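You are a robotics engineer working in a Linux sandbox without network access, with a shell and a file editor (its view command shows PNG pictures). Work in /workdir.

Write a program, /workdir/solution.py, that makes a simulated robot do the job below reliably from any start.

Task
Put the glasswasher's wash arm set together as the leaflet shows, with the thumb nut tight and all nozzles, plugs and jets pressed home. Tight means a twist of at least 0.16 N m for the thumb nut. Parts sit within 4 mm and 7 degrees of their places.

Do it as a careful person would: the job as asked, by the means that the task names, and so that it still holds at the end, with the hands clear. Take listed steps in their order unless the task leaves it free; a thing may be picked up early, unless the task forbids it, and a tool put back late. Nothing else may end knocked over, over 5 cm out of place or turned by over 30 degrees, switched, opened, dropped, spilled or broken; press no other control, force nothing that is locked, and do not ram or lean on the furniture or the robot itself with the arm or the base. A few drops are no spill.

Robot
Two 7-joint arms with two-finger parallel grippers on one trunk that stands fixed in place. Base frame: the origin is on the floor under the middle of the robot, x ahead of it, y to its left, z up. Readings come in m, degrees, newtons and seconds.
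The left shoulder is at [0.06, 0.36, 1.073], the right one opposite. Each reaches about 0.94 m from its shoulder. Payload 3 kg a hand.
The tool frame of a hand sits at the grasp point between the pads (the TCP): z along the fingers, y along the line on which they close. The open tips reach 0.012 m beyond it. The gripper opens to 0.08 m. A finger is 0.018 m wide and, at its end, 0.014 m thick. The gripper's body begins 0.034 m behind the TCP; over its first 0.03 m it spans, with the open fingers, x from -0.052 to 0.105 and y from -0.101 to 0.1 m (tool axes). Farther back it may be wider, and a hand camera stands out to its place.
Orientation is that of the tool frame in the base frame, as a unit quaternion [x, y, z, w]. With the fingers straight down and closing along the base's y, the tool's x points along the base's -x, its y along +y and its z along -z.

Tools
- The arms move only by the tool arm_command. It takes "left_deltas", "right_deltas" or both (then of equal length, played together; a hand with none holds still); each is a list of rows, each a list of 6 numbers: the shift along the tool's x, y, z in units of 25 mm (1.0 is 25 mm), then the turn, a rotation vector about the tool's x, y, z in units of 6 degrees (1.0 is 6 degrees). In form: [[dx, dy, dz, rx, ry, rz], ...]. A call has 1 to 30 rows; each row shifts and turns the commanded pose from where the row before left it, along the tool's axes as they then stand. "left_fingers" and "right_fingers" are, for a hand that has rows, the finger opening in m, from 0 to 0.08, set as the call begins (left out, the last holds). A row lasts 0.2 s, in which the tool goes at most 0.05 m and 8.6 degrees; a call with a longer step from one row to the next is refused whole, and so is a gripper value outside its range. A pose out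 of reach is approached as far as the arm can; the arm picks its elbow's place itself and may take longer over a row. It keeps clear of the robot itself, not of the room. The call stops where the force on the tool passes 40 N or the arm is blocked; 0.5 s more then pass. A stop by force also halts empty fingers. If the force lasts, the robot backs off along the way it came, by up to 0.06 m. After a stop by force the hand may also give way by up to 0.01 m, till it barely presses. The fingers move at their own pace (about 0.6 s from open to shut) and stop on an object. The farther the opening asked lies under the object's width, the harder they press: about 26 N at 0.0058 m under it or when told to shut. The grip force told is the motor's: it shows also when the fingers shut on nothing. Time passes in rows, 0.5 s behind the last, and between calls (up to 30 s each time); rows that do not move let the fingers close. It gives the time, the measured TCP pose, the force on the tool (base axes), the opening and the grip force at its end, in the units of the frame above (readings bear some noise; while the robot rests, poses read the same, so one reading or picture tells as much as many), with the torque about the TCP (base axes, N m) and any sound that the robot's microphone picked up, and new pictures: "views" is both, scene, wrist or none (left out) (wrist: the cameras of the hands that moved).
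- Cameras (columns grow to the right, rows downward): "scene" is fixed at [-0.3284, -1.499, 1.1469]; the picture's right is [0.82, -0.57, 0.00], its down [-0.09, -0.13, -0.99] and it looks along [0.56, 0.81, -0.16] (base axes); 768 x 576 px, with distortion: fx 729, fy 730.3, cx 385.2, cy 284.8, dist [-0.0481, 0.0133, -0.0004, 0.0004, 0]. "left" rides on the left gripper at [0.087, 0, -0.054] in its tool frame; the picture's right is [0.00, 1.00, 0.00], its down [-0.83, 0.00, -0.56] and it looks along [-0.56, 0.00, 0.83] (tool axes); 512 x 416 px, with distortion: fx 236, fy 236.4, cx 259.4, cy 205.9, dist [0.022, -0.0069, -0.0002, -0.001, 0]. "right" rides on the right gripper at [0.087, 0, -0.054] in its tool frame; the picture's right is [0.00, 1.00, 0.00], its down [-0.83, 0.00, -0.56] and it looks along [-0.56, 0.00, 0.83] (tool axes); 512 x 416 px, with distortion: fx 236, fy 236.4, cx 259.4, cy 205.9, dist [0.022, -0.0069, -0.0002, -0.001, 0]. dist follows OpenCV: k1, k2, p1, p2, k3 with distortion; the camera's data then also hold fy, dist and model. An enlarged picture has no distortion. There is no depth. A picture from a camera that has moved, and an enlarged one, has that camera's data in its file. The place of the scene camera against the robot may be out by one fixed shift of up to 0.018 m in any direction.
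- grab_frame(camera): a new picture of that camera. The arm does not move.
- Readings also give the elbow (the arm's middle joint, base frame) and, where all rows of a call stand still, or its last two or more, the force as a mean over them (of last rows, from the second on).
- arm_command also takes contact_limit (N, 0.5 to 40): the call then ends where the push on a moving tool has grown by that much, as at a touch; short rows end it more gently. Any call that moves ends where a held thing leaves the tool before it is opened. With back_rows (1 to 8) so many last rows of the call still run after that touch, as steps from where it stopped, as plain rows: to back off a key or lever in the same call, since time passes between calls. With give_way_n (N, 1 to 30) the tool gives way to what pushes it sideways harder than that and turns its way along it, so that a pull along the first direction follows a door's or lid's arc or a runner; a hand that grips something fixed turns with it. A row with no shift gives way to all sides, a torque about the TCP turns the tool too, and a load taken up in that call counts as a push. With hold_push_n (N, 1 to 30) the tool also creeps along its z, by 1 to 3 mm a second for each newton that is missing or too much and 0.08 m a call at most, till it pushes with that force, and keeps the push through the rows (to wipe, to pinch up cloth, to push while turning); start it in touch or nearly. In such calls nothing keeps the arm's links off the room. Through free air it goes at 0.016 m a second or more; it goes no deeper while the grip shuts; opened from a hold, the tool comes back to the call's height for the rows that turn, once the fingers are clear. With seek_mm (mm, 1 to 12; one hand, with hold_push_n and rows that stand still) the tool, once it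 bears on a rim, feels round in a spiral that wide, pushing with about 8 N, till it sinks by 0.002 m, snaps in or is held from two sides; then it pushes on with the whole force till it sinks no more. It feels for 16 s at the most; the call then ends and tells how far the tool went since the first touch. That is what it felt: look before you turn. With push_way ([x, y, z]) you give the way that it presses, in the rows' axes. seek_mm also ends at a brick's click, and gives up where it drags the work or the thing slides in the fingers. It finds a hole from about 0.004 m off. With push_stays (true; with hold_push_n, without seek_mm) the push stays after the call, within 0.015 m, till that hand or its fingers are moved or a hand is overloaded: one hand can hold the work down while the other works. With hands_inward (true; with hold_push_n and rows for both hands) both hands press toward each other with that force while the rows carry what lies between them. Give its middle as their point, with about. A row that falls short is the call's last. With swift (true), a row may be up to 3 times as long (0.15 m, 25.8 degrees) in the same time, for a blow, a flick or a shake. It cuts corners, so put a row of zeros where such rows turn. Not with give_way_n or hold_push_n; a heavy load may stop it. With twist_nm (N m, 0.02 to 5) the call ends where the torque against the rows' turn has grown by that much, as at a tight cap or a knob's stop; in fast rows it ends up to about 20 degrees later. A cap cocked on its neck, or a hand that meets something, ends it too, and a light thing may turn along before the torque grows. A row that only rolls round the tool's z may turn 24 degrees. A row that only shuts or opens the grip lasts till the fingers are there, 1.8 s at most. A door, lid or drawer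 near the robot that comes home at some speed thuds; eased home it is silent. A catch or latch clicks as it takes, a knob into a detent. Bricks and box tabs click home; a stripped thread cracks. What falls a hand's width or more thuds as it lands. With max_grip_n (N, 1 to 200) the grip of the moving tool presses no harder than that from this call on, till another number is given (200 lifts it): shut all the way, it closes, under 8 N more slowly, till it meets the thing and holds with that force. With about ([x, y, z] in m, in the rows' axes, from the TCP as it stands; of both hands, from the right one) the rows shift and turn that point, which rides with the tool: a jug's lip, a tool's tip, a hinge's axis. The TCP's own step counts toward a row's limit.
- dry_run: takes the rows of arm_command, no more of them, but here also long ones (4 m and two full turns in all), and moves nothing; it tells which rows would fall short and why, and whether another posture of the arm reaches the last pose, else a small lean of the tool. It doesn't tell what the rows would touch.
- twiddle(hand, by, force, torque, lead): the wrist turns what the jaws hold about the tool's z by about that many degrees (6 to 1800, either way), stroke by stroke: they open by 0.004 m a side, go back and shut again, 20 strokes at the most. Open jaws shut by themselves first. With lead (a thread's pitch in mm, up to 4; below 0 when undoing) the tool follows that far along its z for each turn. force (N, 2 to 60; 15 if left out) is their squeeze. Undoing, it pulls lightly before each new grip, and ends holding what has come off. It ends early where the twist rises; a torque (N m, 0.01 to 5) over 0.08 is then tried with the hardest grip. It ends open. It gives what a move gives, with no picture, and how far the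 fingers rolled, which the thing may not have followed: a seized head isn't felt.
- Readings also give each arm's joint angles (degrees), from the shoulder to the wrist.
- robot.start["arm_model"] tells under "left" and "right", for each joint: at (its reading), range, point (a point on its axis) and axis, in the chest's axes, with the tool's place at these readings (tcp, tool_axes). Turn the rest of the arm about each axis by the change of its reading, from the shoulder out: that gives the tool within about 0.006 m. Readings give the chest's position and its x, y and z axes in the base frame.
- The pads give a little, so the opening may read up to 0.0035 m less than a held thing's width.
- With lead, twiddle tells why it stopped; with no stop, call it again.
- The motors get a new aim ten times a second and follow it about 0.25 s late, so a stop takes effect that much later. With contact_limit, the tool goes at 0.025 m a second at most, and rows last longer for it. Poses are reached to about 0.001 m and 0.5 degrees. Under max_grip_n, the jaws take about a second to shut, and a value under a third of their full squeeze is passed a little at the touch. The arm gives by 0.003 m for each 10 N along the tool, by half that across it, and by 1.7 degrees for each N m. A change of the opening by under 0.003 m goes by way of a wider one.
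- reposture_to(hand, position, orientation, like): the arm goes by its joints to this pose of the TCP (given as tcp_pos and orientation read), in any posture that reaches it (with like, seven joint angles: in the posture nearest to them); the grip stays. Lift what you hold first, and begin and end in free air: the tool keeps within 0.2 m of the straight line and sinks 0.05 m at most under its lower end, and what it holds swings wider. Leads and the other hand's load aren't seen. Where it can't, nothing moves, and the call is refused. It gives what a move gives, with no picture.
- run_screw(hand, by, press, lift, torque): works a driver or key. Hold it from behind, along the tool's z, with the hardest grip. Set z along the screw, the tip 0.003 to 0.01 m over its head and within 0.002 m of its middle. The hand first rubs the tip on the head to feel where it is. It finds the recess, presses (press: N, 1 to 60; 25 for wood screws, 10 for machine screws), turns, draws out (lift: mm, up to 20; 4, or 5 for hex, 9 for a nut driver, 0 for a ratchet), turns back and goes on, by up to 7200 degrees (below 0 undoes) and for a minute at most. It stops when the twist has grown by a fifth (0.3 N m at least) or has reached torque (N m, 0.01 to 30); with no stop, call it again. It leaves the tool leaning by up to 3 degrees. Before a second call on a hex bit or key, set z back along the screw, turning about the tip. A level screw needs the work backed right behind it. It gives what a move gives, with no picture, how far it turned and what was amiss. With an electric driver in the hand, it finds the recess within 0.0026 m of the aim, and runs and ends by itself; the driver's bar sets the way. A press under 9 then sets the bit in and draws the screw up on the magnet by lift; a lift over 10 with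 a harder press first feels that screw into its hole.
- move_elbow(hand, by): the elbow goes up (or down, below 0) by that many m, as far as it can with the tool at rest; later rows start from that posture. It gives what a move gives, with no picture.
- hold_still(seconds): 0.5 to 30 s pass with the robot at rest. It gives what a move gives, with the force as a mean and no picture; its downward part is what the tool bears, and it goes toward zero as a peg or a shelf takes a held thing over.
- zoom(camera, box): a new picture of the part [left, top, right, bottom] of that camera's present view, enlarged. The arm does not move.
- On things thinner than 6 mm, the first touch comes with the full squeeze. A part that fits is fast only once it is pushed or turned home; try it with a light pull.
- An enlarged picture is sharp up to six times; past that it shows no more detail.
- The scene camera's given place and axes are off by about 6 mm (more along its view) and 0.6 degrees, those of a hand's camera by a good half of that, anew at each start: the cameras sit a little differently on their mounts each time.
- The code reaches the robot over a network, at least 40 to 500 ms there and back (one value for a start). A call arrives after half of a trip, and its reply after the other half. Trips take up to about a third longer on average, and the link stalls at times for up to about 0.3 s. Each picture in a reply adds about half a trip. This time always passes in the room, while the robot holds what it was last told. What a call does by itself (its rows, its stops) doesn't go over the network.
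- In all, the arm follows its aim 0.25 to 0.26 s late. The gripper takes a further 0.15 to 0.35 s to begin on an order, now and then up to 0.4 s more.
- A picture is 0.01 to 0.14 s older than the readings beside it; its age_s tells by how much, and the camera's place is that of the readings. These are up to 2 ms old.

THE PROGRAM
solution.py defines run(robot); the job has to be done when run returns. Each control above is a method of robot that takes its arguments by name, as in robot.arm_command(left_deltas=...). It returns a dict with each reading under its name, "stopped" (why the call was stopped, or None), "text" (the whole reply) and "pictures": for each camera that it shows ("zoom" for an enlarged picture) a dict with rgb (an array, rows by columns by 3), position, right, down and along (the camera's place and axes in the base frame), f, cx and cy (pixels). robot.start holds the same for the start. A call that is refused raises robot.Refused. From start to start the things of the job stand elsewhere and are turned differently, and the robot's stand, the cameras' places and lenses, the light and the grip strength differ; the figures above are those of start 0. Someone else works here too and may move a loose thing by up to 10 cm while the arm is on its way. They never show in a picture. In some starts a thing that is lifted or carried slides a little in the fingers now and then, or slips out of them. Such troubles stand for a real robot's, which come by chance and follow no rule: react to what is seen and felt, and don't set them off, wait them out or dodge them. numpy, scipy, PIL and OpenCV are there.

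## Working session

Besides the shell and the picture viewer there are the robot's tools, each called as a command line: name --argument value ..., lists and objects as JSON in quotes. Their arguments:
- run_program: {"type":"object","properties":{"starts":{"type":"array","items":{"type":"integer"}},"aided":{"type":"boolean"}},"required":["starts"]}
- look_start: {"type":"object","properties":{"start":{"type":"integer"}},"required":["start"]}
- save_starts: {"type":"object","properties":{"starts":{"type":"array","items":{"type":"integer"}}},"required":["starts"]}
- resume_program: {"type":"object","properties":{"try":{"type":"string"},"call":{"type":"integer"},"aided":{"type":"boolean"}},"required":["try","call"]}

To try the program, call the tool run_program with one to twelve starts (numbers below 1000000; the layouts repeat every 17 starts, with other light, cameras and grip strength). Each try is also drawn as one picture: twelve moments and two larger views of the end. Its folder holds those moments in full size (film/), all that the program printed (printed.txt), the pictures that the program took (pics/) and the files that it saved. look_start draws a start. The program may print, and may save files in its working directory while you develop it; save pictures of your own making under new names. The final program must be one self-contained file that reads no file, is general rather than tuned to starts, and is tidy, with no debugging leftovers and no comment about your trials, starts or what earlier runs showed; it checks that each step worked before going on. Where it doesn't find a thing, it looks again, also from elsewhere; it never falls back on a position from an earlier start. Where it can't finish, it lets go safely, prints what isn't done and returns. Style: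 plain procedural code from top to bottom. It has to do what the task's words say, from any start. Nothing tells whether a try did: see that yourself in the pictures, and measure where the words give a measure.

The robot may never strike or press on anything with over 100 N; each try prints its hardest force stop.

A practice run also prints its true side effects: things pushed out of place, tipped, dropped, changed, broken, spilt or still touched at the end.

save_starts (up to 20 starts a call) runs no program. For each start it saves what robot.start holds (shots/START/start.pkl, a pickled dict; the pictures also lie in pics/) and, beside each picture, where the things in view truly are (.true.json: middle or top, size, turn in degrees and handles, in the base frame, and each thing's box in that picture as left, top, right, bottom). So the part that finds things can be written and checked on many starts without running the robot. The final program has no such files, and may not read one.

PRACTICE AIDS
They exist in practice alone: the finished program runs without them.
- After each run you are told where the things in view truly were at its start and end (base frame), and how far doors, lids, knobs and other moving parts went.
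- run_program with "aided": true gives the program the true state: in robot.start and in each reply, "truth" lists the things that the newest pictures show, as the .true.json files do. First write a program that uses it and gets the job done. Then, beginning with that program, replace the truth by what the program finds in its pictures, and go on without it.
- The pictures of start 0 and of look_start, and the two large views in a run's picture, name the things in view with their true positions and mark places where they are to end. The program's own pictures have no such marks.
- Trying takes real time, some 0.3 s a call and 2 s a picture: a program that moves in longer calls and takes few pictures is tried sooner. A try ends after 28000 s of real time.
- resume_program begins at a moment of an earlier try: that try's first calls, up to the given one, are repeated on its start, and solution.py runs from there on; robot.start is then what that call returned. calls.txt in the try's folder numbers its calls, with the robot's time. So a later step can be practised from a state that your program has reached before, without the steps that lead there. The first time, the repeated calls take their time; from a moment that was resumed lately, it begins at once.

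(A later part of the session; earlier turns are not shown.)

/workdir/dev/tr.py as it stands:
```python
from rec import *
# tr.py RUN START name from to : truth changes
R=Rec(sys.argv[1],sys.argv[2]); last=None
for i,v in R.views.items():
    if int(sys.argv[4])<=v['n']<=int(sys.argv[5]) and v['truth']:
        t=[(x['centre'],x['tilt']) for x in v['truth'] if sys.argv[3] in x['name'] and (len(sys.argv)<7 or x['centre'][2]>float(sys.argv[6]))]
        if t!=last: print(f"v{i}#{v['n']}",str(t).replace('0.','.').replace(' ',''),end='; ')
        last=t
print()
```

```bash
cd /workdir; cat src/30_camera* src/65_survey* 
```

```text
# ---------------------------------------------------------------- cameras

def given_pose(picture):
    axes = np.column_stack([picture["right"], picture["down"], picture["along"]])
    return pose(picture["position"], Rotation.from_matrix(axes).as_matrix())


def view_of(hand, picture):
    """A picture with its camera's corrected pose, the pose of the hand, and the fingers and the load in front of it."""
    given = given_pose(picture)
    tool, load = given @ inverse(rig["mount"][hand]), load_of(hand)
    in_front = [(fingers_shape(opening(hand)), tool)]
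    if load:
        in_front.append((SHAPES[load["kind"]], tool @ load["in hand"]))
    rgb = np.ascontiguousarray(picture["rgb"])
    f, middle = picture["f"], np.array([picture["cx"], picture["cy"]])
    if "dist" in picture:
        lens = np.array([[f, 0, middle[0]], [0, picture["fy"], middle[1]], [0, 0, 1]])
        plain = np.array([[f, 0, middle[0]], [0, f, middle[1]], [0, 0, 1]])
        rgb = cv2.undistort(rgb, lens, np.array(picture["dist"], float), None, plain)
    return {"hand": hand, "rgb": rgb, "f": f, "middle": middle, "camera": given @ rig["correction"][hand],
            "tool": tool, "in front": in_front}


def camera_at(hand, tool):
    return tool @ rig["mount"][hand] @ rig["correction"][hand]


def project(view, points):
    local = apply(inverse(view["camera"]), points)
    return local[..., :2] / np.maximum(local[..., 2:], 0.01) * view["f"] + view["middle"]


def rays(view, pixels):
    flat = (np.asarray(pixels, float) - view["middle"]) / view["f"]
    return np.concatenate([flat, np.ones_like(flat[..., :1])], axis=-1) @ view["camera"][:3, :3].T


def at_height(view, pixels, z):
    origin, ray = view["camera"][:3, 3], rays(view, pixels)
    return origin + ray * ((z - origin[2]) / np.minimum(ray[..., 2:], -1e-3))


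def look(hand, points, margin=0.01):
    """An enlarged picture that takes in these points and a margin round them."""
    lens = rig["lens"][hand]
    size = np.array(lens["rgb"].shape[1::-1], float)
    local = apply(inverse(camera_at(hand, tcp(hand))), np.reshape(points, (-1, 3)))
    depth = np.maximum(local[:, 2:], 0.03)
    pixels = local[:, :2] / depth * lens["f"] + [lens["cx"], lens["cy"]]
    spare = margin / depth * lens["f"]
    low = np.clip((pixels - spare).min(axis=0), 0, size)
    high = np.clip((pixels + spare).max(axis=0), 0, size)
    half = size * np.clip(((high - low) / size).max(), 1 / 6, 1) / 2
    middle = np.clip((low + high) / 2, half, size - half)
    box = [int(round(v)) for v in (*(middle - half), *(middle + half))]
    return view_of(hand, call("zoom", camera=hand, box=box)["pictures"]["zoom"])


def look_over(hand):
    """The part of the camera's field that the fingers leave free, pieced together from enlargements."""
    lens = rig["lens"][hand]
    height, width = lens["rgb"].shape[:2]
    across, down = int(0.42 * width), int(0.42 * height)
    tiles = []
    for left, top in itertools.product((width // 2 - across + 2, width // 2 - 2), (0, down - 4)):
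        box = [left, top, left + across, top + down]
        tiles.append(view_of(hand, call("zoom", camera=hand, box=box)["pictures"]["zoom"]))
    whole = dict(tiles[0], rgb=np.zeros((int(1.95 * height), int(1.96 * width), 3), np.float32))
    for tile in tiles:
        scale = whole["f"] / tile["f"]
        placing = np.column_stack([scale * np.eye(2), whole["middle"] - scale * tile["middle"]])
        size = whole["rgb"].shape[1::-1]
        piece = cv2.warpAffine(tile["rgb"], placing, size, borderMode=cv2.BORDER_REPLICATE).astype(np.float32)
        covered = cv2.warpAffine(np.ones(tile["rgb"].shape[:2], np.uint8), placing, size, flags=cv2.INTER_NEAREST) > 0
        shared = covered & (whole["rgb"].min(axis=-1) > 10)
        gain = np.median(whole["rgb"][shared] / (piece[shared] + 0.5)) if shared.any() else 1
        whole["rgb"][covered] = gain * piece[covered]
    return dict(whole, rgb=np.uint8(whole["rgb"].round().clip(0, 255)))


def look_wide(hand):
    return view_of(hand, call("grab_frame", camera=hand)["pictures"][hand])


def calibrate(hand):
    """Finds the camera's colour cast, and how it really sits on the hand from the way it sees the open fingers."""
    lens = rig["lens"][hand] = call("grab_frame", camera=hand)["pictures"][hand]
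    mount = rig["mount"][hand] = inverse(tcp(hand)) @ given_pose(lens)
    rig["correction"][hand] = np.eye(4)
    colours = np.float32(lens["rgb"]).reshape(-1, 3)
    greys = colours[(colours.max(axis=1) < 250) & (colours.min(axis=1) > np.maximum(0.7 * colours.max(axis=1), 40))]
    rig["white"][hand] = np.median(greys.mean(axis=1, keepdims=True) / greys, axis=0)
    fingers = dict(fingers_shape(opening(hand)), boxes=[])
    views = []
    for edges in np.split(fingers["lines"], 2):
        view = look(hand, apply(tcp(hand), edges), 10 * MM)
        views.append({"rgb": view["rgb"], "f": view["f"], "middle": view["middle"], "camera": mount, "in front": []})
    seen, support = fit(fingers, np.eye(4), views, (9, 9, 16), 0.5, mount[:3, :3])
    rig["correction"][hand] = inverse(seen @ mount) @ mount
    return support > 0.6


# ---------------------------------------------------------------- looking round the bench

def tray_in(view):
    """The pose of the green tray on this hand's side, going by its outline and its known size, or None."""
    green = cv2.morphologyEx(np.uint8(coloured(view, "tray")), cv2.MORPH_OPEN, np.ones((3, 3)))
    span = int(view["f"] / 22)
    count, labels, stats, middles = cv2.connectedComponentsWithStats(
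        cv2.morphologyEx(green, cv2.MORPH_CLOSE, np.ones((span, span))))
    eye, guess = view["camera"][:3, 3], shoulder(view["hand"])[2] - 0.32
    ours = [label for label in range(1, count) if stats[label, 4] > (0.2 * view["f"]) ** 2
            and at_height(view, middles[label], guess)[1] * SIDE[view["hand"]] > 0.05]
    if not ours:
        return None
    points = at_height(view, np.argwhere(labels == max(ours, key=lambda label: stats[label, 4]))[:, ::-1], guess)
    middle, size, angle = cv2.minAreaRect(np.float32(points[:, :2] / MM))
    scale = 2 * TRAY_HALF.sum() / (sum(size) * MM)
    return pose(eye + (np.array([*middle, guess / MM]) * MM - eye) * scale - TRAY_RIM * UP, turn(UP, wrap(angle, 90)))


def look_down_on(hand, point):
    """Takes the hand's camera high above this point of the table."""
    rotation = hand_rotation(0, -10)
    eye = point + [-0.09, 0, 0.48]
    go(hand, pose(eye - rotation @ rig["mount"][hand][:3, 3], rotation))


def views_from_above(shift):
    """Each hand looks down on its tray, and then on the middle of the bench."""
    views = []
    for hand in sorted(HANDS, key=lambda hand: SIDE[hand] * tcp(hand)[1, 3]):
        look_down_on(hand, bench["trays"][hand][:3, 3] + shift)
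    for hand in HANDS:
        views.append(look_over(hand))
        look_down_on(hand, bench["station"][:3, 3] + shift + [-0.02, 0.05 * SIDE[hand], 0])
        views.append(look_over(hand))
        look_down_on(hand, bench["trays"][hand][:3, 3] + shift)
    return views


def others_near(thing):
    """The shapes and places of the things that may hide part of this one."""
    near = [other for other in standing(but=thing) if distance(other["place"], thing["place"]) < 0.16]
    return [(SHAPES[other["kind"]], other["place"]) for other in near]


def note_spin(arm, place):
    """Notes the turn of the two arms, which the saddle keeps together."""
    wash = mounted("wash arm")[0]
    put_at(wash, wash["place"] @ pose(rotation=turn(UP, wrap(bearing(place[:3, 0]) - bearing(arm["place"][:3, 0])))))


def follow_arm(arm, view, spin, tilt):
    """Finds a mounted arm, which may have turned and tilted by so many degrees. Notes the turn and returns its pose."""
    place, support = fit(SHAPES[arm["kind"]], arm["place"], [view], (1.5, 1, 0.5), (tilt / 2, tilt, spin),
                         arm["place"][:3, :3], others_near(arm))
    if support < 0.42:
        raise Trouble(f"the {arm['kind']} is not where it was")
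    note_spin(arm, place)
    return place


def empty_holes(kind):
    """The seats for this kind of peg that are still to be filled, as (arm, pose). Inner ones come first."""
    holes = []
    for arm, x, side in itertools.product(mounted(HOLES[kind][0]), HOLES[kind][1], (-1, 1)):
        seat = arm["place"] @ pose([side * x * MM, 0, section_of(arm["kind"])[1] - stem_of(kind)])
        if all(distance(seat, peg["place"]) > 0.01 for peg in mounted(kind)):
            holes.append((arm, seat))
    return holes


def shows(view, thing):
    """Whether a loose thing's middle lies in a view, and not behind the hub or what is on it."""
    screens = [other for other in standing() if other.get("on") or other["kind"] == "hub"]
    return sample(np.float32(~hidden(view, screens)), project(view, middle_of(thing))[None, None]).item() > 0.5


def still_there(thing, views):
    """Whether a loose thing may be taken to be where it was. Pegs in plain sight are rather looked for anew."""
    kind = thing["kind"]
    views = [view for view in nearest(views, middle_of(thing), 3) if shows(view, thing)]
    for view in views if kind not in PEGS else ():
        place, support = fit(SHAPES[kind], thing["place"], [view], (3, 3, 1), 1, blockers=others_near(thing))
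        if support * colour_match(kind, place, view) > 0.6:
            return True
    return not views


def recheck_hub(hub, views):
    """Notes where the hub is now, how its arms are turned and which pegs have come to stand in their holes."""
    sure, place = max(find_large("hub", views, []), key=first)
    if sure > 0.4 and distance(place, hub["place"]) > 5 * MM:
        put_at(hub, place)
    hub["measured"] = False
    near = nearest(views, hub["place"][:3, 3])
    for wash in mounted("wash arm"):
        starts = [wash["place"] @ pose(rotation=turn(UP, spin)) for spin in (0, 45, -45, 90)]
        fits = [fit(SHAPES["wash arm"], start, near, (2, 2, 1), (0, 0, 24), blockers=others_near(wash)) for start in starts]
        note_spin(wash, max(fits, key=second)[0])
    for kind in PEGS:
        for arm, seat in empty_holes(kind):
            if any(colour_match(kind, seat, view) == 1 for view in near):
                bench["things"].append({"kind": kind, "place": seat, "on": arm})


def recognise(views):
    """Brings up to date what is known of the hub and of all loose parts."""
    for hub in things_of("hub"):
        recheck_hub(hub, views)
    for thing in standing():
        if thing["kind"] != "hub" and not thing.get("on") and not still_there(thing, views):
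            forget(thing)
    for kind, count in COUNTS.items():
        for find in (find_small,) if kind in PEGS else (find_large, find_small) if kind == "nut" else (find_large,):
            missing = count - len(things_of(kind))
            found = sorted(find(kind, views, standing()), key=first, reverse=True) if missing > 0 else []
            bench["things"] += [{"kind": kind, "place": place} for sure, place in found[:missing]
                                if sure > (0.6 if kind in ARMS else 0.5)]


def missing_parts():
    return [kind for kind, count in COUNTS.items() if len(things_of(kind)) < count]


def survey():
    """Looks the bench over, from up to three sets of places until every part is accounted for."""
    for _ in range(3):
        bench["surveys"] += 1
        views = views_from_above(0.05 * level(137 * bench["surveys"]) * (bench["surveys"] > 1))
        if not bench["things"]:
            trays = {view["hand"]: (view, tray_in(view)) for view in views[::2]}
            furnish({hand: bench["trays"][hand] if tray is None else fit(TRAY, tray, [view], (6, 6, 8), (0, 0, 1))[0]
                     for hand, (view, tray) in trays.items()})
        recognise(views)
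        if not missing_parts():
            return


def free_spots(near):
    """Spots on the table and the trays, as (cost, point). Roomy ones near this point and far from the edge come first."""
    xs, ys = np.meshgrid(np.arange(-0.15, 0.3, 0.025), np.arange(-0.55, 0.56, 0.025))
    spots = apply(bench["station"], np.column_stack([xs.ravel(), ys.ravel(), np.zeros(xs.size)]))
    spots[:, 2] = floor_at(spots)
    rooms = KDTree(obstacles()[:, :2]).query(spots[:, :2])[0]
    costs = 4 * np.clip(1 - rooms / 0.07, 0, 1) ** 2 + 2 * np.linalg.norm(spots - near, axis=1)
    costs += 1.5 * (~on_table(spots, 0.13) & (spots[:, 2] == bench["table"]))
    for hub in things_of("hub"):
        costs += 30 * np.clip(0.21 - np.linalg.norm(spots - hub["place"][:3, 3], axis=1), 0, 1)
    return sorted(zip(costs[rooms > 0.03], spots[rooms > 0.03]), key=first)


def feel_height(hand, tool, leeway):
    """Lowers the fingertips until they touch, and lifts them again. Returns how far above this pose that was."""
    move(hand, shifted(tool, -leeway * UP), pace=1 * MM, contact_limit=3)
    if force(hand)[2] < 1.5:
        move(hand, shifted(tool, -leeway * UP), pace=1 * MM, contact_limit=3)
    height = (tcp(hand) - tool)[2, 3]
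    lift_hand(hand, 0.05)
    if height < 1.5 * MM - leeway:
        raise Trouble("the fingertips felt nothing where they should have")
    return height


def feel_table():
    """Takes the table's height from a light touch of the fingertips."""
    hand, points = "left", obstacles()
    spots = free_spots(bench["trays"][hand][:3, 3] * [0.8, 1, 1])[:12]
    tools = [pose(spot + 12 * MM * UP, hand_rotation(yaw)) for _, spot in spots for yaw in (0, -45)]
    tool = min(tools, key=lambda tool: effort(hand, tool, 0.01, points))
    travel(hand, shifted(tool, 14 * MM * UP), 0.01)
    error = feel_height(hand, tool, 10 * MM) * UP
    furnish({side: shifted(tray, error) for side, tray in bench["trays"].items()})
    for thing in bench["things"]:
        thing["place"] = shifted(thing["place"], error)


def measure_hub():
    """Finds the hub's axis closely, from two opposite sides, so that the camera's errors cancel."""
    if not things_of("hub"):
        raise Trouble("the hub is not to be seen")
    hub = things_of("hub")[0]
    middle = hub["place"][:3, 3]
    hand = min(HANDS, key=lambda hand: np.linalg.norm(shoulder(hand) - middle) + bool(load_of(hand)))
    views = []
    for side in (-1, 1):
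        yaw = bearing(middle - shoulder(hand)) - 20 * SIDE[hand] + 85 * side
        travel(hand, pose(middle + 0.17 * UP, hand_rotation(yaw)))
        views.append(look(hand, apply(hub["place"], [*circle(0.075, 0.012), SPINDLE_TOP * UP]), 6 * MM))
    start = pose([*middle[:2], bench["table"]])
    place, support = fit(SHAPES["hub"], start, views, (6, 6, 0), 0, blockers=others_near(hub))
    if support < 0.38:
        raise Trouble("the hub is not where it was")
    put_at(hub, place)
    hub["measured"] = True


def get_ready():
    """Calibrates the hand cameras and finds the two trays."""
    trays = {}
    for hand in HANDS:
        for ahead, across in ((0.36, 0.27), (0.42, 0.36), (0.3, 0.2)):
            outlook = pose([ahead, across * SIDE[hand], shoulder(hand)[2] + 0.09], hand_rotation())
            move(hand, shifted(tcp(hand), max(outlook[2, 3] - tcp(hand)[2, 3], 0) * UP), outlook, rest=2, fingers=0.08)
            trays[hand] = tray_in(look_wide(hand)) if calibrate(hand) else None
            if trays[hand] is not None:
                break
        else:
            raise Trouble(f"the {hand} camera does not see its fingers and its tray")
    furnish(trays)
```

```bash
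cd /workdir; cat dev/e13.py; cat dev/devlog.py; cat dev/lv.sh dev/mk.sh
```

```text
# ---- experiment: peg entry strategies
_CAP=820
import random as _rnd
_R=_rnd.Random(int(abs(hash(str(_tm.time())))%99999))
_BAG=[]
def _pick():
    if not _BAG:
        _BAG.extend(['P','W','O','V','T','S']); _R.shuffle(_BAG)
    return _BAG.pop()
_open_seats=open_seats
def open_seats(kind, any_hole):
    if kind in PEGS:
        holes=[(distance(seat, arm["place"]), arm, seat) for arm, seat in empty_holes(kind)]
        return [(0, arm, seat) for radius, arm, seat in holes if any_hole or radius > holes[-1][0]-0.01]
    return _open_seats(kind, any_hole)
def next_part(kind):
    if not loose(kind):
        if mounted("wash arm"): spin_arms(35)
        raise Trouble(f"no loose {kind} is to be seen")
    hub = things_of("hub")[0]["place"]
    sg=-1 if kind in PEGS else 1
    return min(loose(kind), key=lambda thing: distance(thing["place"], hub) + sg*(attitude(thing["place"]) != "upright"))
def _enter(hand, peg, aim, way, radial, free):
    stem=stem_of(peg['kind']); tang=np.cross(UP,radial); stop=None
    at=lambda z,off=np.zeros(3),rot=np.eye(3): tool_for(peg, pose(aim[:3,3]+off, rot@aim[:3,:3]), stem+z)
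    depth=free+3*MM
    if way=='W':
        zs=np.arange(0.5*MM,-depth,-0.4*MM)[:29]
        stop=move(hand,*[at(z,radial*1.5*MM*np.sin(2*np.pi*k/8)) for k,z in enumerate(zs)],at(zs[-1]),pace=4*MM,contact_limit=3)
    if way=='O':
        zs=np.arange(0.5*MM,-depth,-0.4*MM)[:29]
        stop=move(hand,*[at(z,level(45*k)*min(0.25*k,1.5)*MM) for k,z in enumerate(zs)],at(zs[-1]),pace=4*MM,contact_limit=3)
    if way=='V':
        zs=np.arange(0.5*MM,-depth,-0.5*MM)[:29]
        stop=move(hand,*[at(z,rot=turn(UP,6*np.sin(2*np.pi*k/8))) for k,z in enumerate(zs)],at(zs[-1]),pace=6*MM,contact_limit=3)
    if way=='S':
        stop=move(hand,at(-depth),pace=0.4*MM,contact_limit=3)
    if way=='T':
        best=None
        for sg in (1,-1):
            lean=lambda a:turn(tang,a*sg)
            c=min(clearances(at(-4*MM,rot=lean(9)),width_of(peg['kind']),obstacles())[:1]) if np.isfinite(strain(hand,at(0,rot=lean(9)))) else -1
            if best is None or c>best[0]: best=(c,sg)
        c,sg=best
        if c<3*MM: return 'P',None
        lean=lambda a:turn(tang,a*sg); d=radial*sg
        move(hand,at(3*MM,-2*MM*d,lean(9)),swing=3,rest=1)
        stop=move(hand,at(-3*MM,-2*MM*d,lean(9)),at(-4*MM,0.5*MM*d,lean(9)),at(-6*MM,0*d,lean(0)),pace=0.6*MM,swing=1.5,contact_limit=3)
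    return way,stop
def insert(hand, arm, seat):
    peg = load_of(hand)
    kind, stem = peg["kind"], stem_of(peg["kind"])
    on_arm = inverse(arm["place"]) @ seat
    hole = on_arm[:3, 3] + stem * UP
    travel(hand, tool_for(peg, seat, stem + 0.035))
    place = track_arm(hand, arm, apply(arm["place"], hole))
    snaps = rig["snaps"]
    lean=angle_between(peg["in hand"][:3, 2], -UP)
    count=12 if lean>20 else 7
    for trial in range(count+5):
        final=trial>=count
        way='K' if final else _pick()
        ease_down(hand, tool_for(peg, place @ on_arm, stem), (16, 8, 4) if trial==0 else (8,4))
        place=peg_over_hole(hand, arm, hole, 1.5)[0]
        aim = place @ on_arm
        radial=unit((aim[:3,3]-place[:3,3])*[1,1,0]); free=abs(hole[0])*0.058
        ease_down(hand, tool_for(peg, aim, stem), (2.5,))
        stop=None
        if way=='K':
            move(hand, tool_for(peg, aim, stem-free+1*MM), pace=1.5 * MM, contact_limit=3)
            move(hand, rig["aim"][hand], rest=4, hold_push_n=12, seek_mm=3, push_way=[float(v) for v in -tcp(hand)[2, :3]])
            push_down(hand, 3)
        else:
            way,stop=_enter(hand,peg,aim,way,radial,free)
            if not stop: move(hand, tool_for(peg, aim, -8 * MM), pace=1.5 * MM, contact_limit=3)
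            push_down(hand, 3)
        after, foot, eye = peg_over_hole(hand, arm, hole, 4)
        miss = np.linalg.norm(foot[:2]); sg=np.sign(hole[0])
        entered = foot[2] < -1.5 * MM and miss < 3 * MM
        spun=np.radians(wrap(bearing(after[:3,0])-bearing(place[:3,0])))*abs(hole[0])
        dbg('TRIAL',way,kind,round(abs(hole[0])*1000),f'lean {lean:.0f} view {abs(wrap(bearing(eye),180)):.0f} ok {int(entered or rig["snaps"]>snaps)} snap {int(rig["snaps"]>snaps)} stop {int(bool(stop))} foot',np.round(foot*[sg,sg,1]*1000,1),f'spun {spun*1000:.1f} low {(held_place(hand)[2,3]-aim[2,3]-stem)*1000:.1f} tilt',np.round(rotation_vector(place[:3,:3].T@after[:3,:3])[:2]*sg,1))
        if rig["snaps"] > snaps or (final and entered and press_in(hand)):
            break
        if move(hand, shifted(rig["aim"][hand], 0.012*UP), pace=3*MM, contact_limit=8) : dbg('STUCK')
        move(hand, tool_for(peg, aim, stem + 0.014), pace=5 * MM, rest=1)
        place = track_arm(hand, arm, apply(arm["place"], hole))
    else:
        fail_at(hand, tool_for(peg, seat), f"the {kind} did not go into its hole")
    let_go(hand, 0.05)
    peg.update(on=arm, place=arm["place"] @ on_arm)
    peg["home"] = peg_height(hand, peg) < 2 * MM and rig["snaps"] > snaps
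_trace('insert',state=True)
def assemble():
    get_ready()
    persist(survey)
    persist(feel_table)
    odd=[t['kind'] for t in bench['things'] if t['kind'] in PEGS and attitude(t['place'])!='upright']
    rest=['plug','jet','nozzle','plug','jet','nozzle']
    for k in odd:
        if k in rest: rest.remove(k)
    order = [kind for kind, _ in STACK] + odd + rest
    for index, kind in enumerate(order):
        persist(add_part, kind, order[:index + 1].count(kind))
# ---- dev logging
import pickle as _pk, time as _tm, sys as _sy, traceback as _tb
_LOG=open('log.txt','w'); _REC=open('rec.pkl','wb'); _N=[0]; _V=[0]; _DEPTH=[0]; _TRUTH=[None]
def _fmt(x):
    if isinstance(x,dict) and 'kind' in x: return f"<{x['kind']} {np.round(x['place'][:3,3]*1000,1).tolist()}>"
    if isinstance(x,np.ndarray) and x.shape==(4,4): return f"P{np.round(x[:3,3]*1000,1).tolist()}z{np.round(x[:3,2],3).tolist()}y{bearing(x[:3,0]):.1f}"
    if isinstance(x,np.ndarray): return str(np.round(x,4).tolist()) if x.size<10 else f'arr{x.shape}'
    if isinstance(x,(float,np.floating)): return str(round(float(x),4))
    if isinstance(x,dict): return f"v{x.get('id','?')}"
    if isinstance(x,(list,tuple)): return '('+', '.join(map(_fmt,x[:6]))+')'
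    return str(x)
def dbg(*a): print(' '*_DEPTH[0]+' '.join(map(_fmt,a)),file=_LOG,flush=True)
def _rec(**k): _pk.dump(dict(k,n=_N[0]),_REC); _REC.flush()
_call=call; _CAP=1400; _OVER=[]; _WALL={}; _T0=_tm.time()
class _Stop(Exception): pass
def call(control,**a):
    if _N[0]>_CAP and not _OVER: _OVER.append(1); raise _Stop()
    w0=_tm.time()
    try: r=_call(control,**a)
    except Exception as e:
        dbg('REFUSED',control,e); raise
    _N[0]+=1; _WALL[control]=_WALL.get(control,np.zeros(2))+[1,_tm.time()-w0]
    if r.get('truth'): _TRUTH[0]=r['truth']
    if control in('zoom','grab_frame'): return r
    extra=[l for l in r['text'].split('\n') if not l.startswith(('left_','right_','chest','time_s','left joints','right joints'))]
    hs=[h for h in HANDS if h+'_deltas' in a or a.get('hand')==h] or HANDS
    o=' '.join(f"{k.replace('left_','').replace('right_','').replace('deltas','n')}={len(v) if k.endswith('deltas') else _fmt(v)}" for k,v in a.items())
    s=f"#{_N[0]} t={r.get('time_s')} {control.replace('arm_command','')} {o} "
    if control!='dry_run':
      for h in hs: s+=f"| {h[0]} p{np.round(np.array(r[h+'_tcp_pos'])*1000,1).tolist()} F{r[h+'_ft_force']} T{r[h+'_torque']} w{r[h+'_grip_width']*1000:.1f} g{r[h+'_finger_force']} q{[round(x) for x in r[h+'_joint angles']]}"
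    dbg(s, r.get('stopped') or '', *extra)
    return r
def _keep_view(v):
    if 'id' not in v:
        _V[0]+=1; v['id']=_V[0]
        meta={k:x for k,x in v.items() if k not in('rgb','smooth','edges','hsv','in front')}
        meta['opening']=opening(v['hand']); meta['load']=[(next(k for k in SHAPES if SHAPES[k] is b),q) for b,q in v['in front'][1:]]
        _rec(what='view',view=meta,truth=_TRUTH[0],jpg=cv2.imencode('.jpg',np.clip(v['rgb'],0,255).astype('u1'),[1,96,cv2.IMWRITE_JPEG_SAMPLING_FACTOR,cv2.IMWRITE_JPEG_SAMPLING_FACTOR_444])[1])
    return v
def _wrap_view(f):
    def g(*a,**k): return _keep_view(f(*a,**k))
    return g
look=_wrap_view(look); look_over=_wrap_view(look_over); look_wide=_wrap_view(look_wide)
_fit=fit
def fit(shape,place,views,shift,tilt,axes=np.eye(3),blockers=()):
    p,s=_fit(shape,place,views,shift,tilt,axes,blockers)
    kind=next((k for k in SHAPES if SHAPES[k] is shape),'other'); who=_sy._getframe(1).f_code.co_name
    if who.startswith('<'): who=_sy._getframe(2).f_code.co_name
    ids=[v.get('id') for v in views]
    _rec(what='fit',kind=kind,who=who,start=place,place=p,support=s,ids=ids,shift=shift,tilt=tilt,axes=axes,blockers=[(next((k for k in SHAPES if SHAPES[k] is b),None),q) for b,q in blockers])
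    if not _QUIET[0]:
        t=''
        if _TRUTH[0] and kind!='other':
            m=middle_of(dict(kind=kind,place=p)); c=[x for x in _TRUTH[0] if _NAMES.get(x['name'])==kind and 'centre' in x]
            if c:
                e=min((m-x['centre'] for x in c),key=np.linalg.norm)*1000
                t=f"err{np.round(e,1).tolist()}" if np.linalg.norm(e)<30 else 'err?'
        dbg(f"fit {who} {kind} v{ids} s={s:.2f} d{np.round((p-place)[:3,3]*1000,1).tolist()} r{np.round(rotation_vector(p[:3,:3]@place[:3,:3].T),1).tolist()} {t}")
    return p,s
_NAMES={'spindle hub':'hub','intake strainer':'strainer','bearing ring':'ring','wash arm':'wash arm','rinse arm':'rinse arm','thumb nut':'nut','wash nozzle':'nozzle','flushing plug':'plug','rinse jet':'jet'}
_QUIET=[0]; _TR=[]; _SAME=4
def _state(tag): _rec(what='state',tag=tag,bench={k:v for k,v in bench.items() if k not in('fixed','leaflet')},rig={k:v for k,v in rig.items() if k not in('robot','reading','lens')},reading={k:v for k,v in rig['reading'].items() if k!='pictures'})
def _trace(name,quiet=False,state=False):
    f=globals()[name]
    def g(*a,**k):
        if state: _state(name)
        if not quiet: dbg('>',name,*a)
        _DEPTH[0]+=1; _QUIET[0]+=quiet; t=_tm.process_time()
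        try: r=f(*a,**k)
        except Trouble as e:
            if not hasattr(e,'seen'):
                e.seen=1; dbg('!! TROUBLE',name,e); _TR.append((str(e),sum(bool(t.get('home')) for t in bench['things'])))
                if _SAME and _TR.count(_TR[-1])>=_SAME and not _OVER: _OVER.append(1); raise _Stop()
            raise
        finally: _DEPTH[0]-=1; _QUIET[0]-=quiet
        if r is not None or quiet: dbg('<',name,r if name not in('views_from_above',) else '',f'{_tm.process_time()-t:.1f}s')
        if name=='recognise':
            for th in bench['things']: dbg('  ',th,th['place'][:3,2],'on' if th.get('on') else '')
        return r
    globals()[name]=g
for _n in 'calibrate survey feel_table feel_height measure_hub examine inspect_side take put_down withdraw spin_arms slide_on start_nut tighten_nut insert press_home peg_over_hole press_in peg_height height_over_seat add_part ease_over work_past unwind'.split():
    if _n in globals(): _trace(_n,state=_n in('put_down','insert','take','press_home','examine','slide_on','height_over_seat','peg_height','measure_hub','start_nut','topple','spin_arms'))
for _n in 'recognise best_spin best_resting_place'.split(): _trace(_n,quiet=True,state=True)
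_run=run
def run(robot):
    try: _run(robot)
    except _Stop: print('dev cap reached')
    except BaseException:
        dbg(_tb.format_exc()); raise
    finally:
        _state('end'); dbg('calls',_N[0],'views',_V[0],'cpu',_tm.process_time(),'wall',_tm.time()-_T0,'rss',__import__('resource').getrusage(0).ru_maxrss//1000,str({k:np.round(v).tolist() for k,v in _WALL.items()}))
#!/bin/bash
# lv.sh RUN START line0 line1 [width]: log lines with joints
sed -n "$3,$4p" /workdir/runs/$1_start$2/log.txt | grep -v "^ *<[a-z]" | sed 's/ T\[[^]]*\]//; s/, /,/g; s/ t=[0-9.]*//; s/the force on the tool changed by as much as was asked/TOUCH/; s/; the commanded pose is now the measured one//; s/contact_limit/cl/; s/stops so far.*//; s/^ *//; s/ push_way=([^)]*)//; s/ g[0-9.]* q/ q/; s/stopped in row/row/; s/ (\(left\|right\) hand)//' | cut -c1-${5:-170}
#!/bin/bash
cd /workdir; cat src/*.py $( [ -n "$1" ] && echo dev/devlog.py ) $( [ -n "$1" ] && [ "$1" != log ] && echo dev/$1.py ) > solution.py; python3 -m py_compile solution.py && wc -l solution.py
```

```bash
cd /workdir; dev/lv.sh 016 33 690 716 420
```

```text
#422  n=25 cl=3 | r p[585.3,-35.1,834.0] F[0.6,0.0,0.4] w10.8 q[-32,58,64,124,-129,47,95] row 10: TOUCH; the commanded pose now lies on the row's line,as far along as the tool got stopped in row 10 (right hand): the force on the tool changed by as much as was asked; the commanded pose now lies on the row's line,as far along as the tool got
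#423  n=9 hold_push_n=3 | r p[584.9,-34.4,831.3] F[0.9,0.4,1.7] w10.8 q[-32,59,64,124,-129,47,95] 
> peg_over_hole right <rinse arm [643.0,0.6,798.2]> [-0.058,0.0,0.014] 4
fit look_with_load jet v[113] s=0.50 d[0.1,-0.1,-0.0] r[-0.0,-0.0,0.0] err?
fit follow_arm rinse arm v[113] s=0.81 d[0.5,-1.1,0.4] r[1.1,-1.6,-0.8] err[0.2,0.3,0.6]
< peg_over_hole (P[643.4,-0.6,798.6]z[-0.029,-0.019,0.999]y33.4,[-0.0009,0.0003,-0.0018],[-0.1059,0.0249,0.0058]) 0.4s
TRIAL T jet 58 lean 45 view 13 ok 1 snap 0 stop 1 foot [0.9,-0.3,-1.8] spun -0.8 low -3.9 tilt [0.0,2.2]
#425  n=5 cl=8 | r p[584.2,-34.6,842.4] F[0.5,0.1,-0.3] w10.8 q[-33,57,65,124,-128,47,94] 
#426  n=3 | r p[583.2,-35.3,846.9] F[0.3,-0.5,-0.4] w10.8 q[-35,58,66,127,-141,48,105] 
fit look_with_load jet v[114] s=0.75 d[-0.0,0.0,0.0] r[-0.0,-0.0,0.0] err?
fit follow_arm rinse arm v[114] s=0.71 d[-0.6,-0.9,0.3] r[0.2,0.0,0.5] err[-0.6,0.7,0.5]
#428  n=2 | r p[581.8,-36.0,840.4] F[-1.0,0.1,-0.1] w10.8 q[-35,59,65,127,-143,49,106] 
#429  n=2 | r p[582.0,-35.9,836.6] F[0.1,-0.1,-0.5] w10.8 q[-34,59,65,127,-144,49,106] 
> peg_over_hole right <rinse arm [643.0,0.6,798.2]> [-0.058,0.0,0.014] 1.5
fit look_with_load jet v[115] s=0.54 d[0.0,0.0,-0.0] r[-0.0,-0.0,0.0] err?
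fit follow_arm rinse arm v[115] s=0.79 d[0.5,-0.3,0.1] r[-0.1,0.2,-0.1] err[0.5,1.3,0.3]
< peg_over_hole (P[643.5,0.3,798.3]z[0.003,0.002,1.0]y33.8,[-0.0015,0.0003,0.003],[-0.1058,0.0257,-0.0098]) 0.4s
#431  n=2 | r p[583.7,-35.4,835.6] F[-0.7,0.5,-0.4] w10.8 q[-34,60,64,126,-144,49,106] 
#432  n=15 cl=3 | r p[596.1,-16.8,866.3] F[0.3,0.2,-0.6] w11.2 q[-33,58,66,125,-150,49,102] row 11: the force on the tool passed its limit at 130 N (the readings are from after the stop) 
#433  n=9 hold_push_n=3 | r p[596.7,-16.2,858.1] F[0.6,-0.1,-0.4] w11.2 q[-32,59,65,125,-152,49,103]  
> peg_over_hole right <rinse arm [643.0,0.6,798.2]> [-0.058,0.0,0.014] 4
fit look_with_load jet v[116] s=0.17 d[0.0,0.0,-0.0] r[-0.0,-0.0,0.0] err?
fit look_with_load jet v[116] s=0.78 d[-0.6,0.8,5.8] r[1.2,-2.7,0.3] err?
fit follow_arm rinse arm v[116] s=0.80 d[0.1,0.2,0.2] r[0.1,0.8,-0.2] err?
< peg_over_hole (P[643.1,0.8,798.4]z[0.013,-0.002,1.0]y33.6,[0.0236,0.0083,0.0315],[-0.081,0.0165,-0.0]) 0.5s
TRIAL V jet 58 lean 45 view 11 ok 0 snap 0 stop 1 foot [-23.6,-8.3,31.5] spun -0.2 low 32.0 tilt [-0.5,-0.4]
#435  n=5 cl=8 | r p[596.0,-16.3,869.9] F[0.3,-0.4,-0.2] w11.2 q[-33,58,66,125,-150,48,102]  
```

```bash
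cd /workdir; grep -n "TROUBLE" runs/016_start*/log.txt | sed 's/runs.016_start//; s/.log.txt//; s/ *!! TROUBLE//' | cut -c1-140
```

```text
18:739: insert the plug did not go into its hole
18:1146: insert the plug did not go into its hole
20:74: measure_hub the hub is not where it was
20:441: take the fingers did not get hold of the jet
20:513: examine the jet is not where it was
20:599: examine the jet is not where it was
20:1001: examine the jet is not where it was
20:1069: examine the jet is not where it was
20:1159: examine the jet is not where it was
21:648: peg_over_hole the rinse arm is not where it was
21:737: measure_hub the hub is not where it was
21:818: measure_hub the hub is not where it was
21:899: measure_hub the hub is not where it was
21:980: measure_hub the hub is not where it was
22:465: peg_over_hole the wash arm is not where it was
22:535: insert the left hand was stopped on its way down (out of reach)
25:68: slide_on the left hand was stopped on its way (out of reach)
25:74: put_down the left hand was stopped on its way (out of reach)
25:79: put_down the left hand was stopped on its way (out of reach)
25:84: put_down the left hand was stopped on its way (out of reach)
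28:74: measure_hub the hub is not where it was
28:519: peg_over_hole the wash arm is not where it was
28:838: peg_over_hole the wash arm is not where it was
28:939: peg_over_hole the wash arm is not where it was
30:169: examine the rinse arm is not where it was
30:210: examine the rinse arm is not where it was
30:262: take the fingers did not get hold of the rinse arm
30:393: work_past the rinse arm caught on the spindle
30:847: examine the plug is not where it was
31:325: peg_over_hole the wash arm is not where it was
31:752: examine the nozzle is not where it was
31:793: examine the nozzle is not where it was
31:837: examine the nozzle is not where it was
31:878: examine the nozzle is not where it was
33:445: insert the right hand was stopped on its way down (out of reach)
33:734: peg_over_hole the rinse arm is not where it was
33:777: measure_hub the hub is not where it was
33:981: peg_over_hole the rinse arm is not where it was
```

```bash
cd /workdir/dev; python3 rec.py 016 33 113,114,115,116,117,118 3 1 plain; cd ..; grep -n "#432" runs/016_start33/log.txt | cut -c1-900; sed -n 425,440p runs/016_start33/calls.txt | cut -c1-250
```

```text
708:  #432 t=797.3  n=15 contact_limit=3 | r p[596.1, -16.8, 866.3] F[0.3, 0.2, -0.6] T[0.02, -0.07, 0.02] w11.2 g36.8 q[-33, 58, 66, 125, -150, 49, 102] stopped in row 11 (right hand): the force on the tool passed its limit at 130 N (the readings are from after the stop); the commanded pose is now the measured one stops so far: 1, the hardest at 130 N stopped in row 11 (right hand): the force on the tool passed its limit at 130 N (the readings are from after the stop); the commanded pose is now the measured one
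425 789.4 s arm_command
426 790.6 s arm_command
427 790.7 s zoom
428 792.1 s arm_command
429 793.1 s arm_command
430 793.1 s zoom
431 794.5 s arm_command
432 797.3 s arm_command
433 799.6 s arm_command
434 799.7 s zoom
435 801.8 s arm_command
436 804.2 s arm_command
437 804.2 s zoom
438 805.8 s arm_command
439 806.8 s arm_command
440 806.9 s zoom
```

View /workdir/pics/s.png

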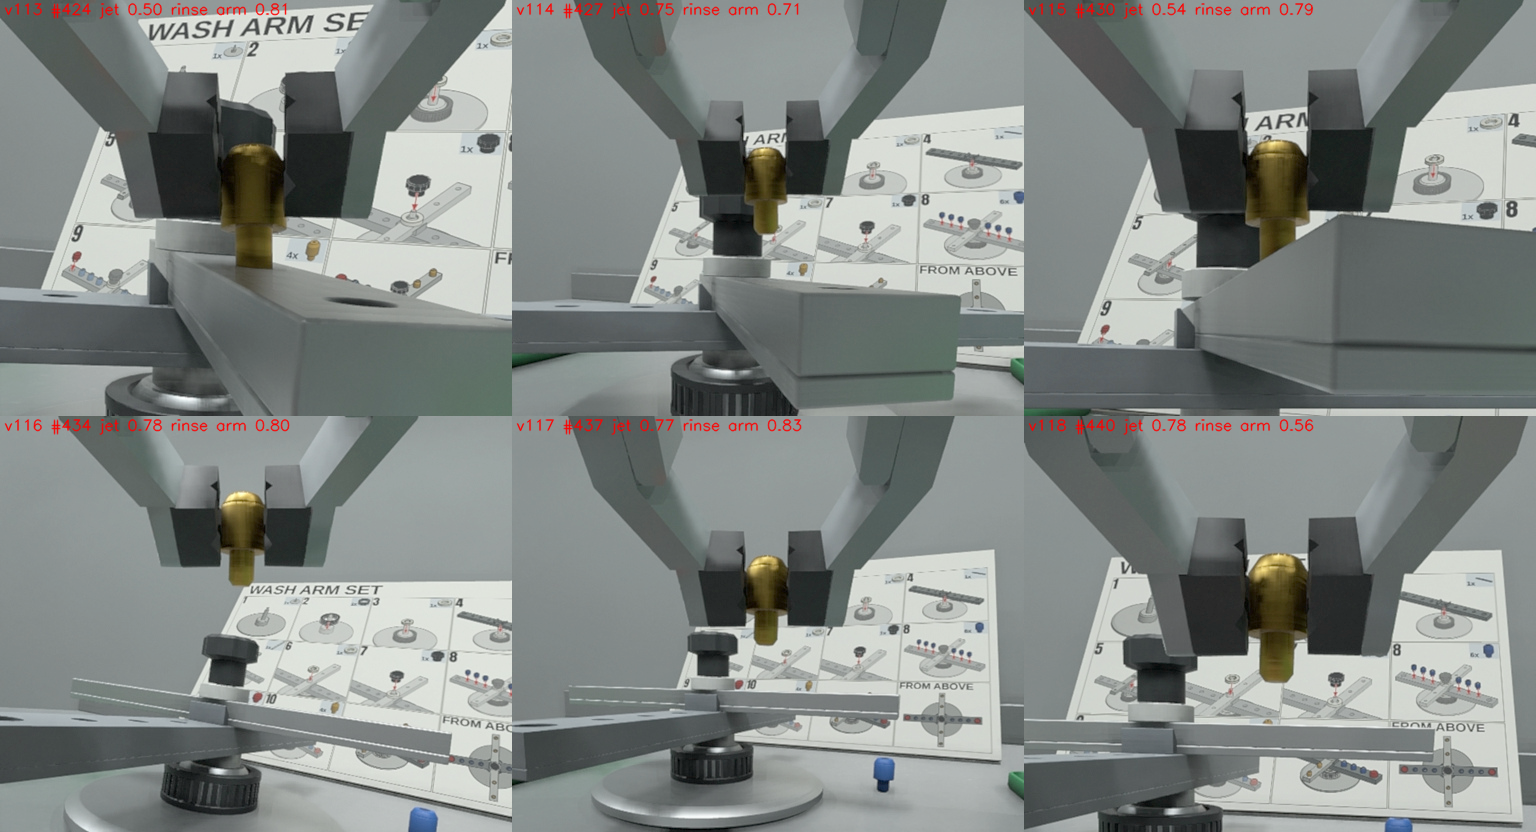

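```bash
cd /workdir/dev; python3 tr.py 016 33 "spindle hub" 400 470; python3 tr.py 016 33 "rinse arm" 400 470; cd ..; dev/lv.sh 016 21 596 650 260; cd dev; python3 tr.py 016 21 "spindle hub" 360 420
```

```text
v107#403 [([.643,-.001,.787],0)]; v116#434 [([.723,.053,.787],0)]; 
v107#403 [([.643,-.001,.805],1)]; v108#406 [([.643,-.001,.805],0)]; v110#413 [([.643,-.001,.805],3)]; v111#416 [([.643,-.001,.805],0)]; v113#424 [([.643,-.001,.805],2)]; v114#427 [([.643,-.001,.805],0)]; v116#434 [([.723,.053,.805],0)]; 
fit look_with_load jet v[95] s=0.71 d[0.0,-0.0,-0.0] r[0.0,-0.1,0.0] err?
fit follow_arm rinse arm v[95] s=0.93 d[0.7,-0.0,-0.0] r[-0.0,0.2,-0.0] err[0.5,-1.2,0.3]
< peg_over_hole (P[608.5,-44.2,798.3]z[0.004,0.001,1.0]y-156.9,[-0.0019,0.001,0.0034],[0.0359,0.003,0.1137]) 0.2s
#363  n=2 | l p[501.2,-89.6,829.2] F[-0.6,0.6,0.6] w11.1 q[67,44,-6,106,-83,71,-32] 
#364  n=6 cl=3 | l p[500.2,-90.2,824.5] F[0.7,-0.4,2.5] w11.1 q[67,44,-6,106,-83,71,-32] row 6: TOUCH; the commanded pose now lies on the row's line,as far along as the tool got stopped in row 6 (left hand): the force on the tool changed by as much as was aske
#365  n=5 hold_push_n=12 seek_mm=3 | l p[498.9,-91.2,819.1] F[1.6,1.3,9.0] w11.2 q[67,45,-6,105,-84,72,-31]  the left tool went since the first touch: [-0.0015,-0.0007,-0.0045]
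#366  n=9 hold_push_n=3 | l p[497.7,-91.3,818.7] F[2.1,1.0,2.4] w11.2 q[67,45,-6,105,-83,72,-31] 
> peg_over_hole left <rinse arm [607.8,-44.2,798.3]> [0.108,-0.0,0.014] 4
fit look_with_load jet v[96] s=0.30 d[-0.0,-0.0,0.0] r[0.0,0.0,0.0] err?
fit look_with_load jet v[96] s=0.69 d[-0.1,-0.0,2.0] r[-0.2,0.4,-0.0] err?
fit follow_arm rinse arm v[96] s=0.97 d[0.6,0.1,-0.0] r[1.2,-2.5,0.7] err[0.1,-1.2,-0.8]
< peg_over_hole (P[608.4,-44.1,798.3]z[-0.043,-0.021,0.999]y-156.2,[0.0018,0.0002,-0.0003],[0.0351,0.0016,0.1094]) 0.4s
TRIAL K jet 108 lean 62 view 3 ok 0 snap 0 stop 0 foot [1.8,0.2,-0.3] spun 1.3 low -6.7 tilt [-0.1,2.9]
#368  n=5 cl=8 | l p[496.7,-91.6,829.1] F[0.5,0.9,-0.2] w11.2 q[67,44,-6,106,-83,72,-32] 
#369  n=3 | l p[500.1,-89.1,838.8] F[0.2,-0.9,0.1] w11.2 q[67,42,-6,107,-83,72,-32] 
fit look_with_load jet v[97] s=0.66 d[0.0,0.0,0.0] r[-0.0,-0.0,0.0] err?
fit follow_arm rinse arm v[97] s=0.97 d[0.1,-0.4,0.0] r[0.1,-0.0,-0.2] err[0.9,-1.6,0.3]
#371  n=2 | l p[498.4,-90.4,831.9] F[-0.4,0.4,-0.4] w11.2 q[67,44,-6,106,-83,72,-32] 
#372  n=2 | l p[499.9,-90.0,829.8] F[0.8,0.0,-0.6] w11.2 q[67,44,-6,106,-83,72,-32] 
> peg_over_hole left <rinse arm [607.8,-44.2,798.3]> [0.108,-0.0,0.014] 1.5
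fit look_with_load jet v[98] s=0.66 d[0.0,0.0,0.0] r[0.0,-0.1,-0.0] err?
fit follow_arm rinse arm v[98] s=0.90 d[0.0,-0.2,0.0] r[0.0,0.1,0.0] err[0.8,-1.4,0.3]
< peg_over_hole (P[607.8,-44.4,798.3]z[0.002,-0.0,1.0]y-156.4,[-0.0007,0.0001,0.0055],[0.038,0.0031,0.1134]) 0.4s
#374  n=2 | l p[500.2,-91.4,827.8] F[-0.6,0.0,-0.5] w11.2 q[67,44,-6,105,-83,72,-32] 
#375  n=6 cl=3 | l p[500.3,-91.7,822.3] F[-0.7,-0.5,0.8] w11.2 q[67,45,-6,105,-83,72,-32] row 6: TOUCH; the commanded pose now lies on the row's line,as far along as the tool got stopped in row 6 (left hand): the force on the tool changed by as much as was ask
#376  n=5 hold_push_n=12 seek_mm=3 | l p[496.9,-95.1,816.0] F[-0.6,0.6,4.7] w11.2 q[68,47,-6,104,-83,74,-31] row 5: it sank and bears again,or is held from two sides the left tool went since the first touch: [-0.0038,-0.0032,-0.005] stopped in row 5 (left hand
#377  n=9 hold_push_n=3 | l p[496.7,-95.3,816.5] F[0.7,-0.4,2.1] w11.2 q[68,47,-6,104,-83,74,-31] 
> peg_over_hole left <rinse arm [607.8,-44.2,798.3]> [0.108,-0.0,0.014] 4
fit look_with_load jet v[99] s=0.56 d[-0.0,0.0,0.0] r[0.0,-0.1,-0.0] err?
fit look_with_load jet v[99] s=0.65 d[0.5,0.3,1.1] r[1.2,-2.6,0.1] err?
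fit follow_arm rinse arm v[99] s=0.95 d[0.7,0.1,-0.0] r[1.3,-2.4,1.9] err[0.2,-1.2,-0.8]
< peg_over_hole (P[608.4,-44.1,798.3]z[-0.042,-0.023,0.999]y-154.6,[0.0039,0.0,-0.0021],[0.0398,0.001,0.1068]) 0.4s
TRIAL K jet 108 lean 62 view 1 ok 0 snap 0 stop 0 foot [3.9,0.0,-2.1] spun 3.5 low -8.5 tilt [-0.2,2.8]
#379  n=5 cl=8 | l p[497.2,-95.3,828.2] F[-0.2,0.5,-1.3] w11.2 q[68,45,-6,104,-83,74,-32] 
#380  n=4 | l p[499.8,-91.3,838.9] F[0.1,-0.3,-0.1] w11.2 q[67,43,-6,106,-83,72,-33] 
fit look_with_load jet v[100] s=0.52 d[-0.1,0.0,-0.0] r[0.0,-0.1,-0.0] err?
fit look_with_load jet v[100] s=0.66 d[1.7,0.8,-0.5] r[1.7,-4.3,-0.2] err?
fit follow_arm rinse arm v[100] s=0.99 d[0.2,-0.2,0.0] r[0.0,0.0,-0.2] err[1.0,-1.3,0.3]
#382  n=2 | l p[500.7,-95.3,833.7] F[-0.5,-0.1,-1.4] w11.2 q[65,43,-4,105,-80,70,-35] 
#383  n=2 | l p[500.9,-94.6,828.9] F[0.9,0.5,-0.2] w11.2 q[65,43,-4,104,-80,70,-35] 
> peg_over_hole left <rinse arm [607.8,-44.2,798.3]> [0.108,-0.0,0.014] 1.5
fit look_with_load jet v[101] s=0.69 d[0.0,-0.0,0.0] r[0.0,-0.0,-0.0] err?
fit follow_arm rinse arm v[101] s=0.91 d[0.3,0.0,-0.0] r[-0.0,0.1,0.2] err[1.1,-1.2,0.3]
< peg_over_hole (P[608.1,-44.2,798.3]z[0.001,0.0,1.0]y-154.6,[-0.0004,0.0013,0.0032],[0.0318,0.0039,0.1144]) 0.3s
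#385  n=2 | l p[501.8,-95.1,827.9] F[-0.5,0.5,-0.9] w11.2 q[65,44,-4,104,-80,70,-35] 
#386  n=5 cl=3 | l p[502.0,-95.1,821.8] F[0.2,0.5,0.2] w11.4 q[65,44,-4,104,-79,70,-35] row 5: the force on the tool passed its limit at 40 N (the readings are from after the stop) the right wrist leant on something,up to 24 N heard: thud,thud,thud 
#387  n=5 hold_push_n=12 seek_mm=3 | l p[506.1,-92.5,764.3] F[-0.3,-0.4,-0.6] w11.4 q[60,48,-3,103,-82,59,-33] row 5: it sank and bears again,or is held from two sides the left tool went since the first touch: [0.0031,0.0026,-0.0232] heard: thud,thud 
#388  n=9 hold_push_n=3 | l p[506.4,-92.6,764.3] F[-0.8,1.0,2.4] w11.4 q[60,48,-3,103,-82,59,-33]  
> peg_over_hole left <rinse arm [607.8,-44.2,798.3]> [0.108,-0.0,0.014] 4
fit look_with_load jet v[102] s=0.37 d[-0.1,-0.0,-0.0] r[0.0,-0.0,0.0] err?
fit look_with_load jet v[102] s=0.63 d[-1.0,-0.3,3.3] r[-4.4,11.1,-0.0] err?
fit follow_arm rinse arm v[102] s=0.26 d[-0.4,-0.2,0.0] r[0.1,-0.3,1.8] err?
!! TROUBLE peg_over_hole the rinse arm is not where it was
> withdraw
#390  n=6 cl=12 | l p[504.3,-92.6,813.8] F[-0.2,-0.2,0.1] w11.4 q[60,41,-3,107,-81,59,-37]  
v95#362 [([.608,-.043,.787],0)]; v102#389 [([.689,-.546,.8],11)]; 
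```

```bash
cd /workdir; grep -n "passed its limit" runs/*/log.txt | sed 's/ T\[[^]]*\]//; s/, /,/g; s/(the readings.*//' | cut -c1-230; echo; grep -n "heard: .*thud" runs/01[1-6]*/log.txt | sed 's/ T\[[^]]*\]//; s/, /,/g; s/(the readings.*heard/ heard/' | cut -c1-200 | head -40
```

```text
runs/016_start21/log.txt:641:  #386 t=765.5  n=5 contact_limit=3 | l p[502.0,-95.1,821.8] F[0.2,0.5,0.2] w11.4 g26.9 q[65,44,-4,104,-79,70,-35] stopped in row 5 (right hand): the force on the tool passed its limit at 40 N 
runs/016_start33/log.txt:708:  #432 t=797.3  n=15 contact_limit=3 | r p[596.1,-16.8,866.3] F[0.3,0.2,-0.6] w11.2 g36.8 q[-33,58,66,125,-150,49,102] stopped in row 11 (right hand): the force on the tool passed its limit at 130 N 

runs/016_start20/log.txt:498:  #329 t=748.8  n=20 | r p[827.0,-354.2,792.3] F[-1.7,-0.8,-3.4] w19.9 g28.4 q[-11,63,19,63,-20,57,-51]  heard: thud
runs/016_start21/log.txt:641:  #386 t=765.5  n=5 contact_limit=3 | l p[502.0,-95.1,821.8] F[0.2,0.5,0.2] w11.4 g26.9 q[65,44,-4,104,-79,70,-35] stopped in row 5 (right hand): the force on the tool pas
runs/016_start21/log.txt:642:  #387 t=780.1  n=5 hold_push_n=12 seek_mm=3 push_way=(-0.9417,0.0046,0.3364) | l p[506.1,-92.5,764.3] F[-0.3,-0.4,-0.6] w11.4 g27.2 q[60,48,-3,103,-82,59,-33] stopped in 
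```

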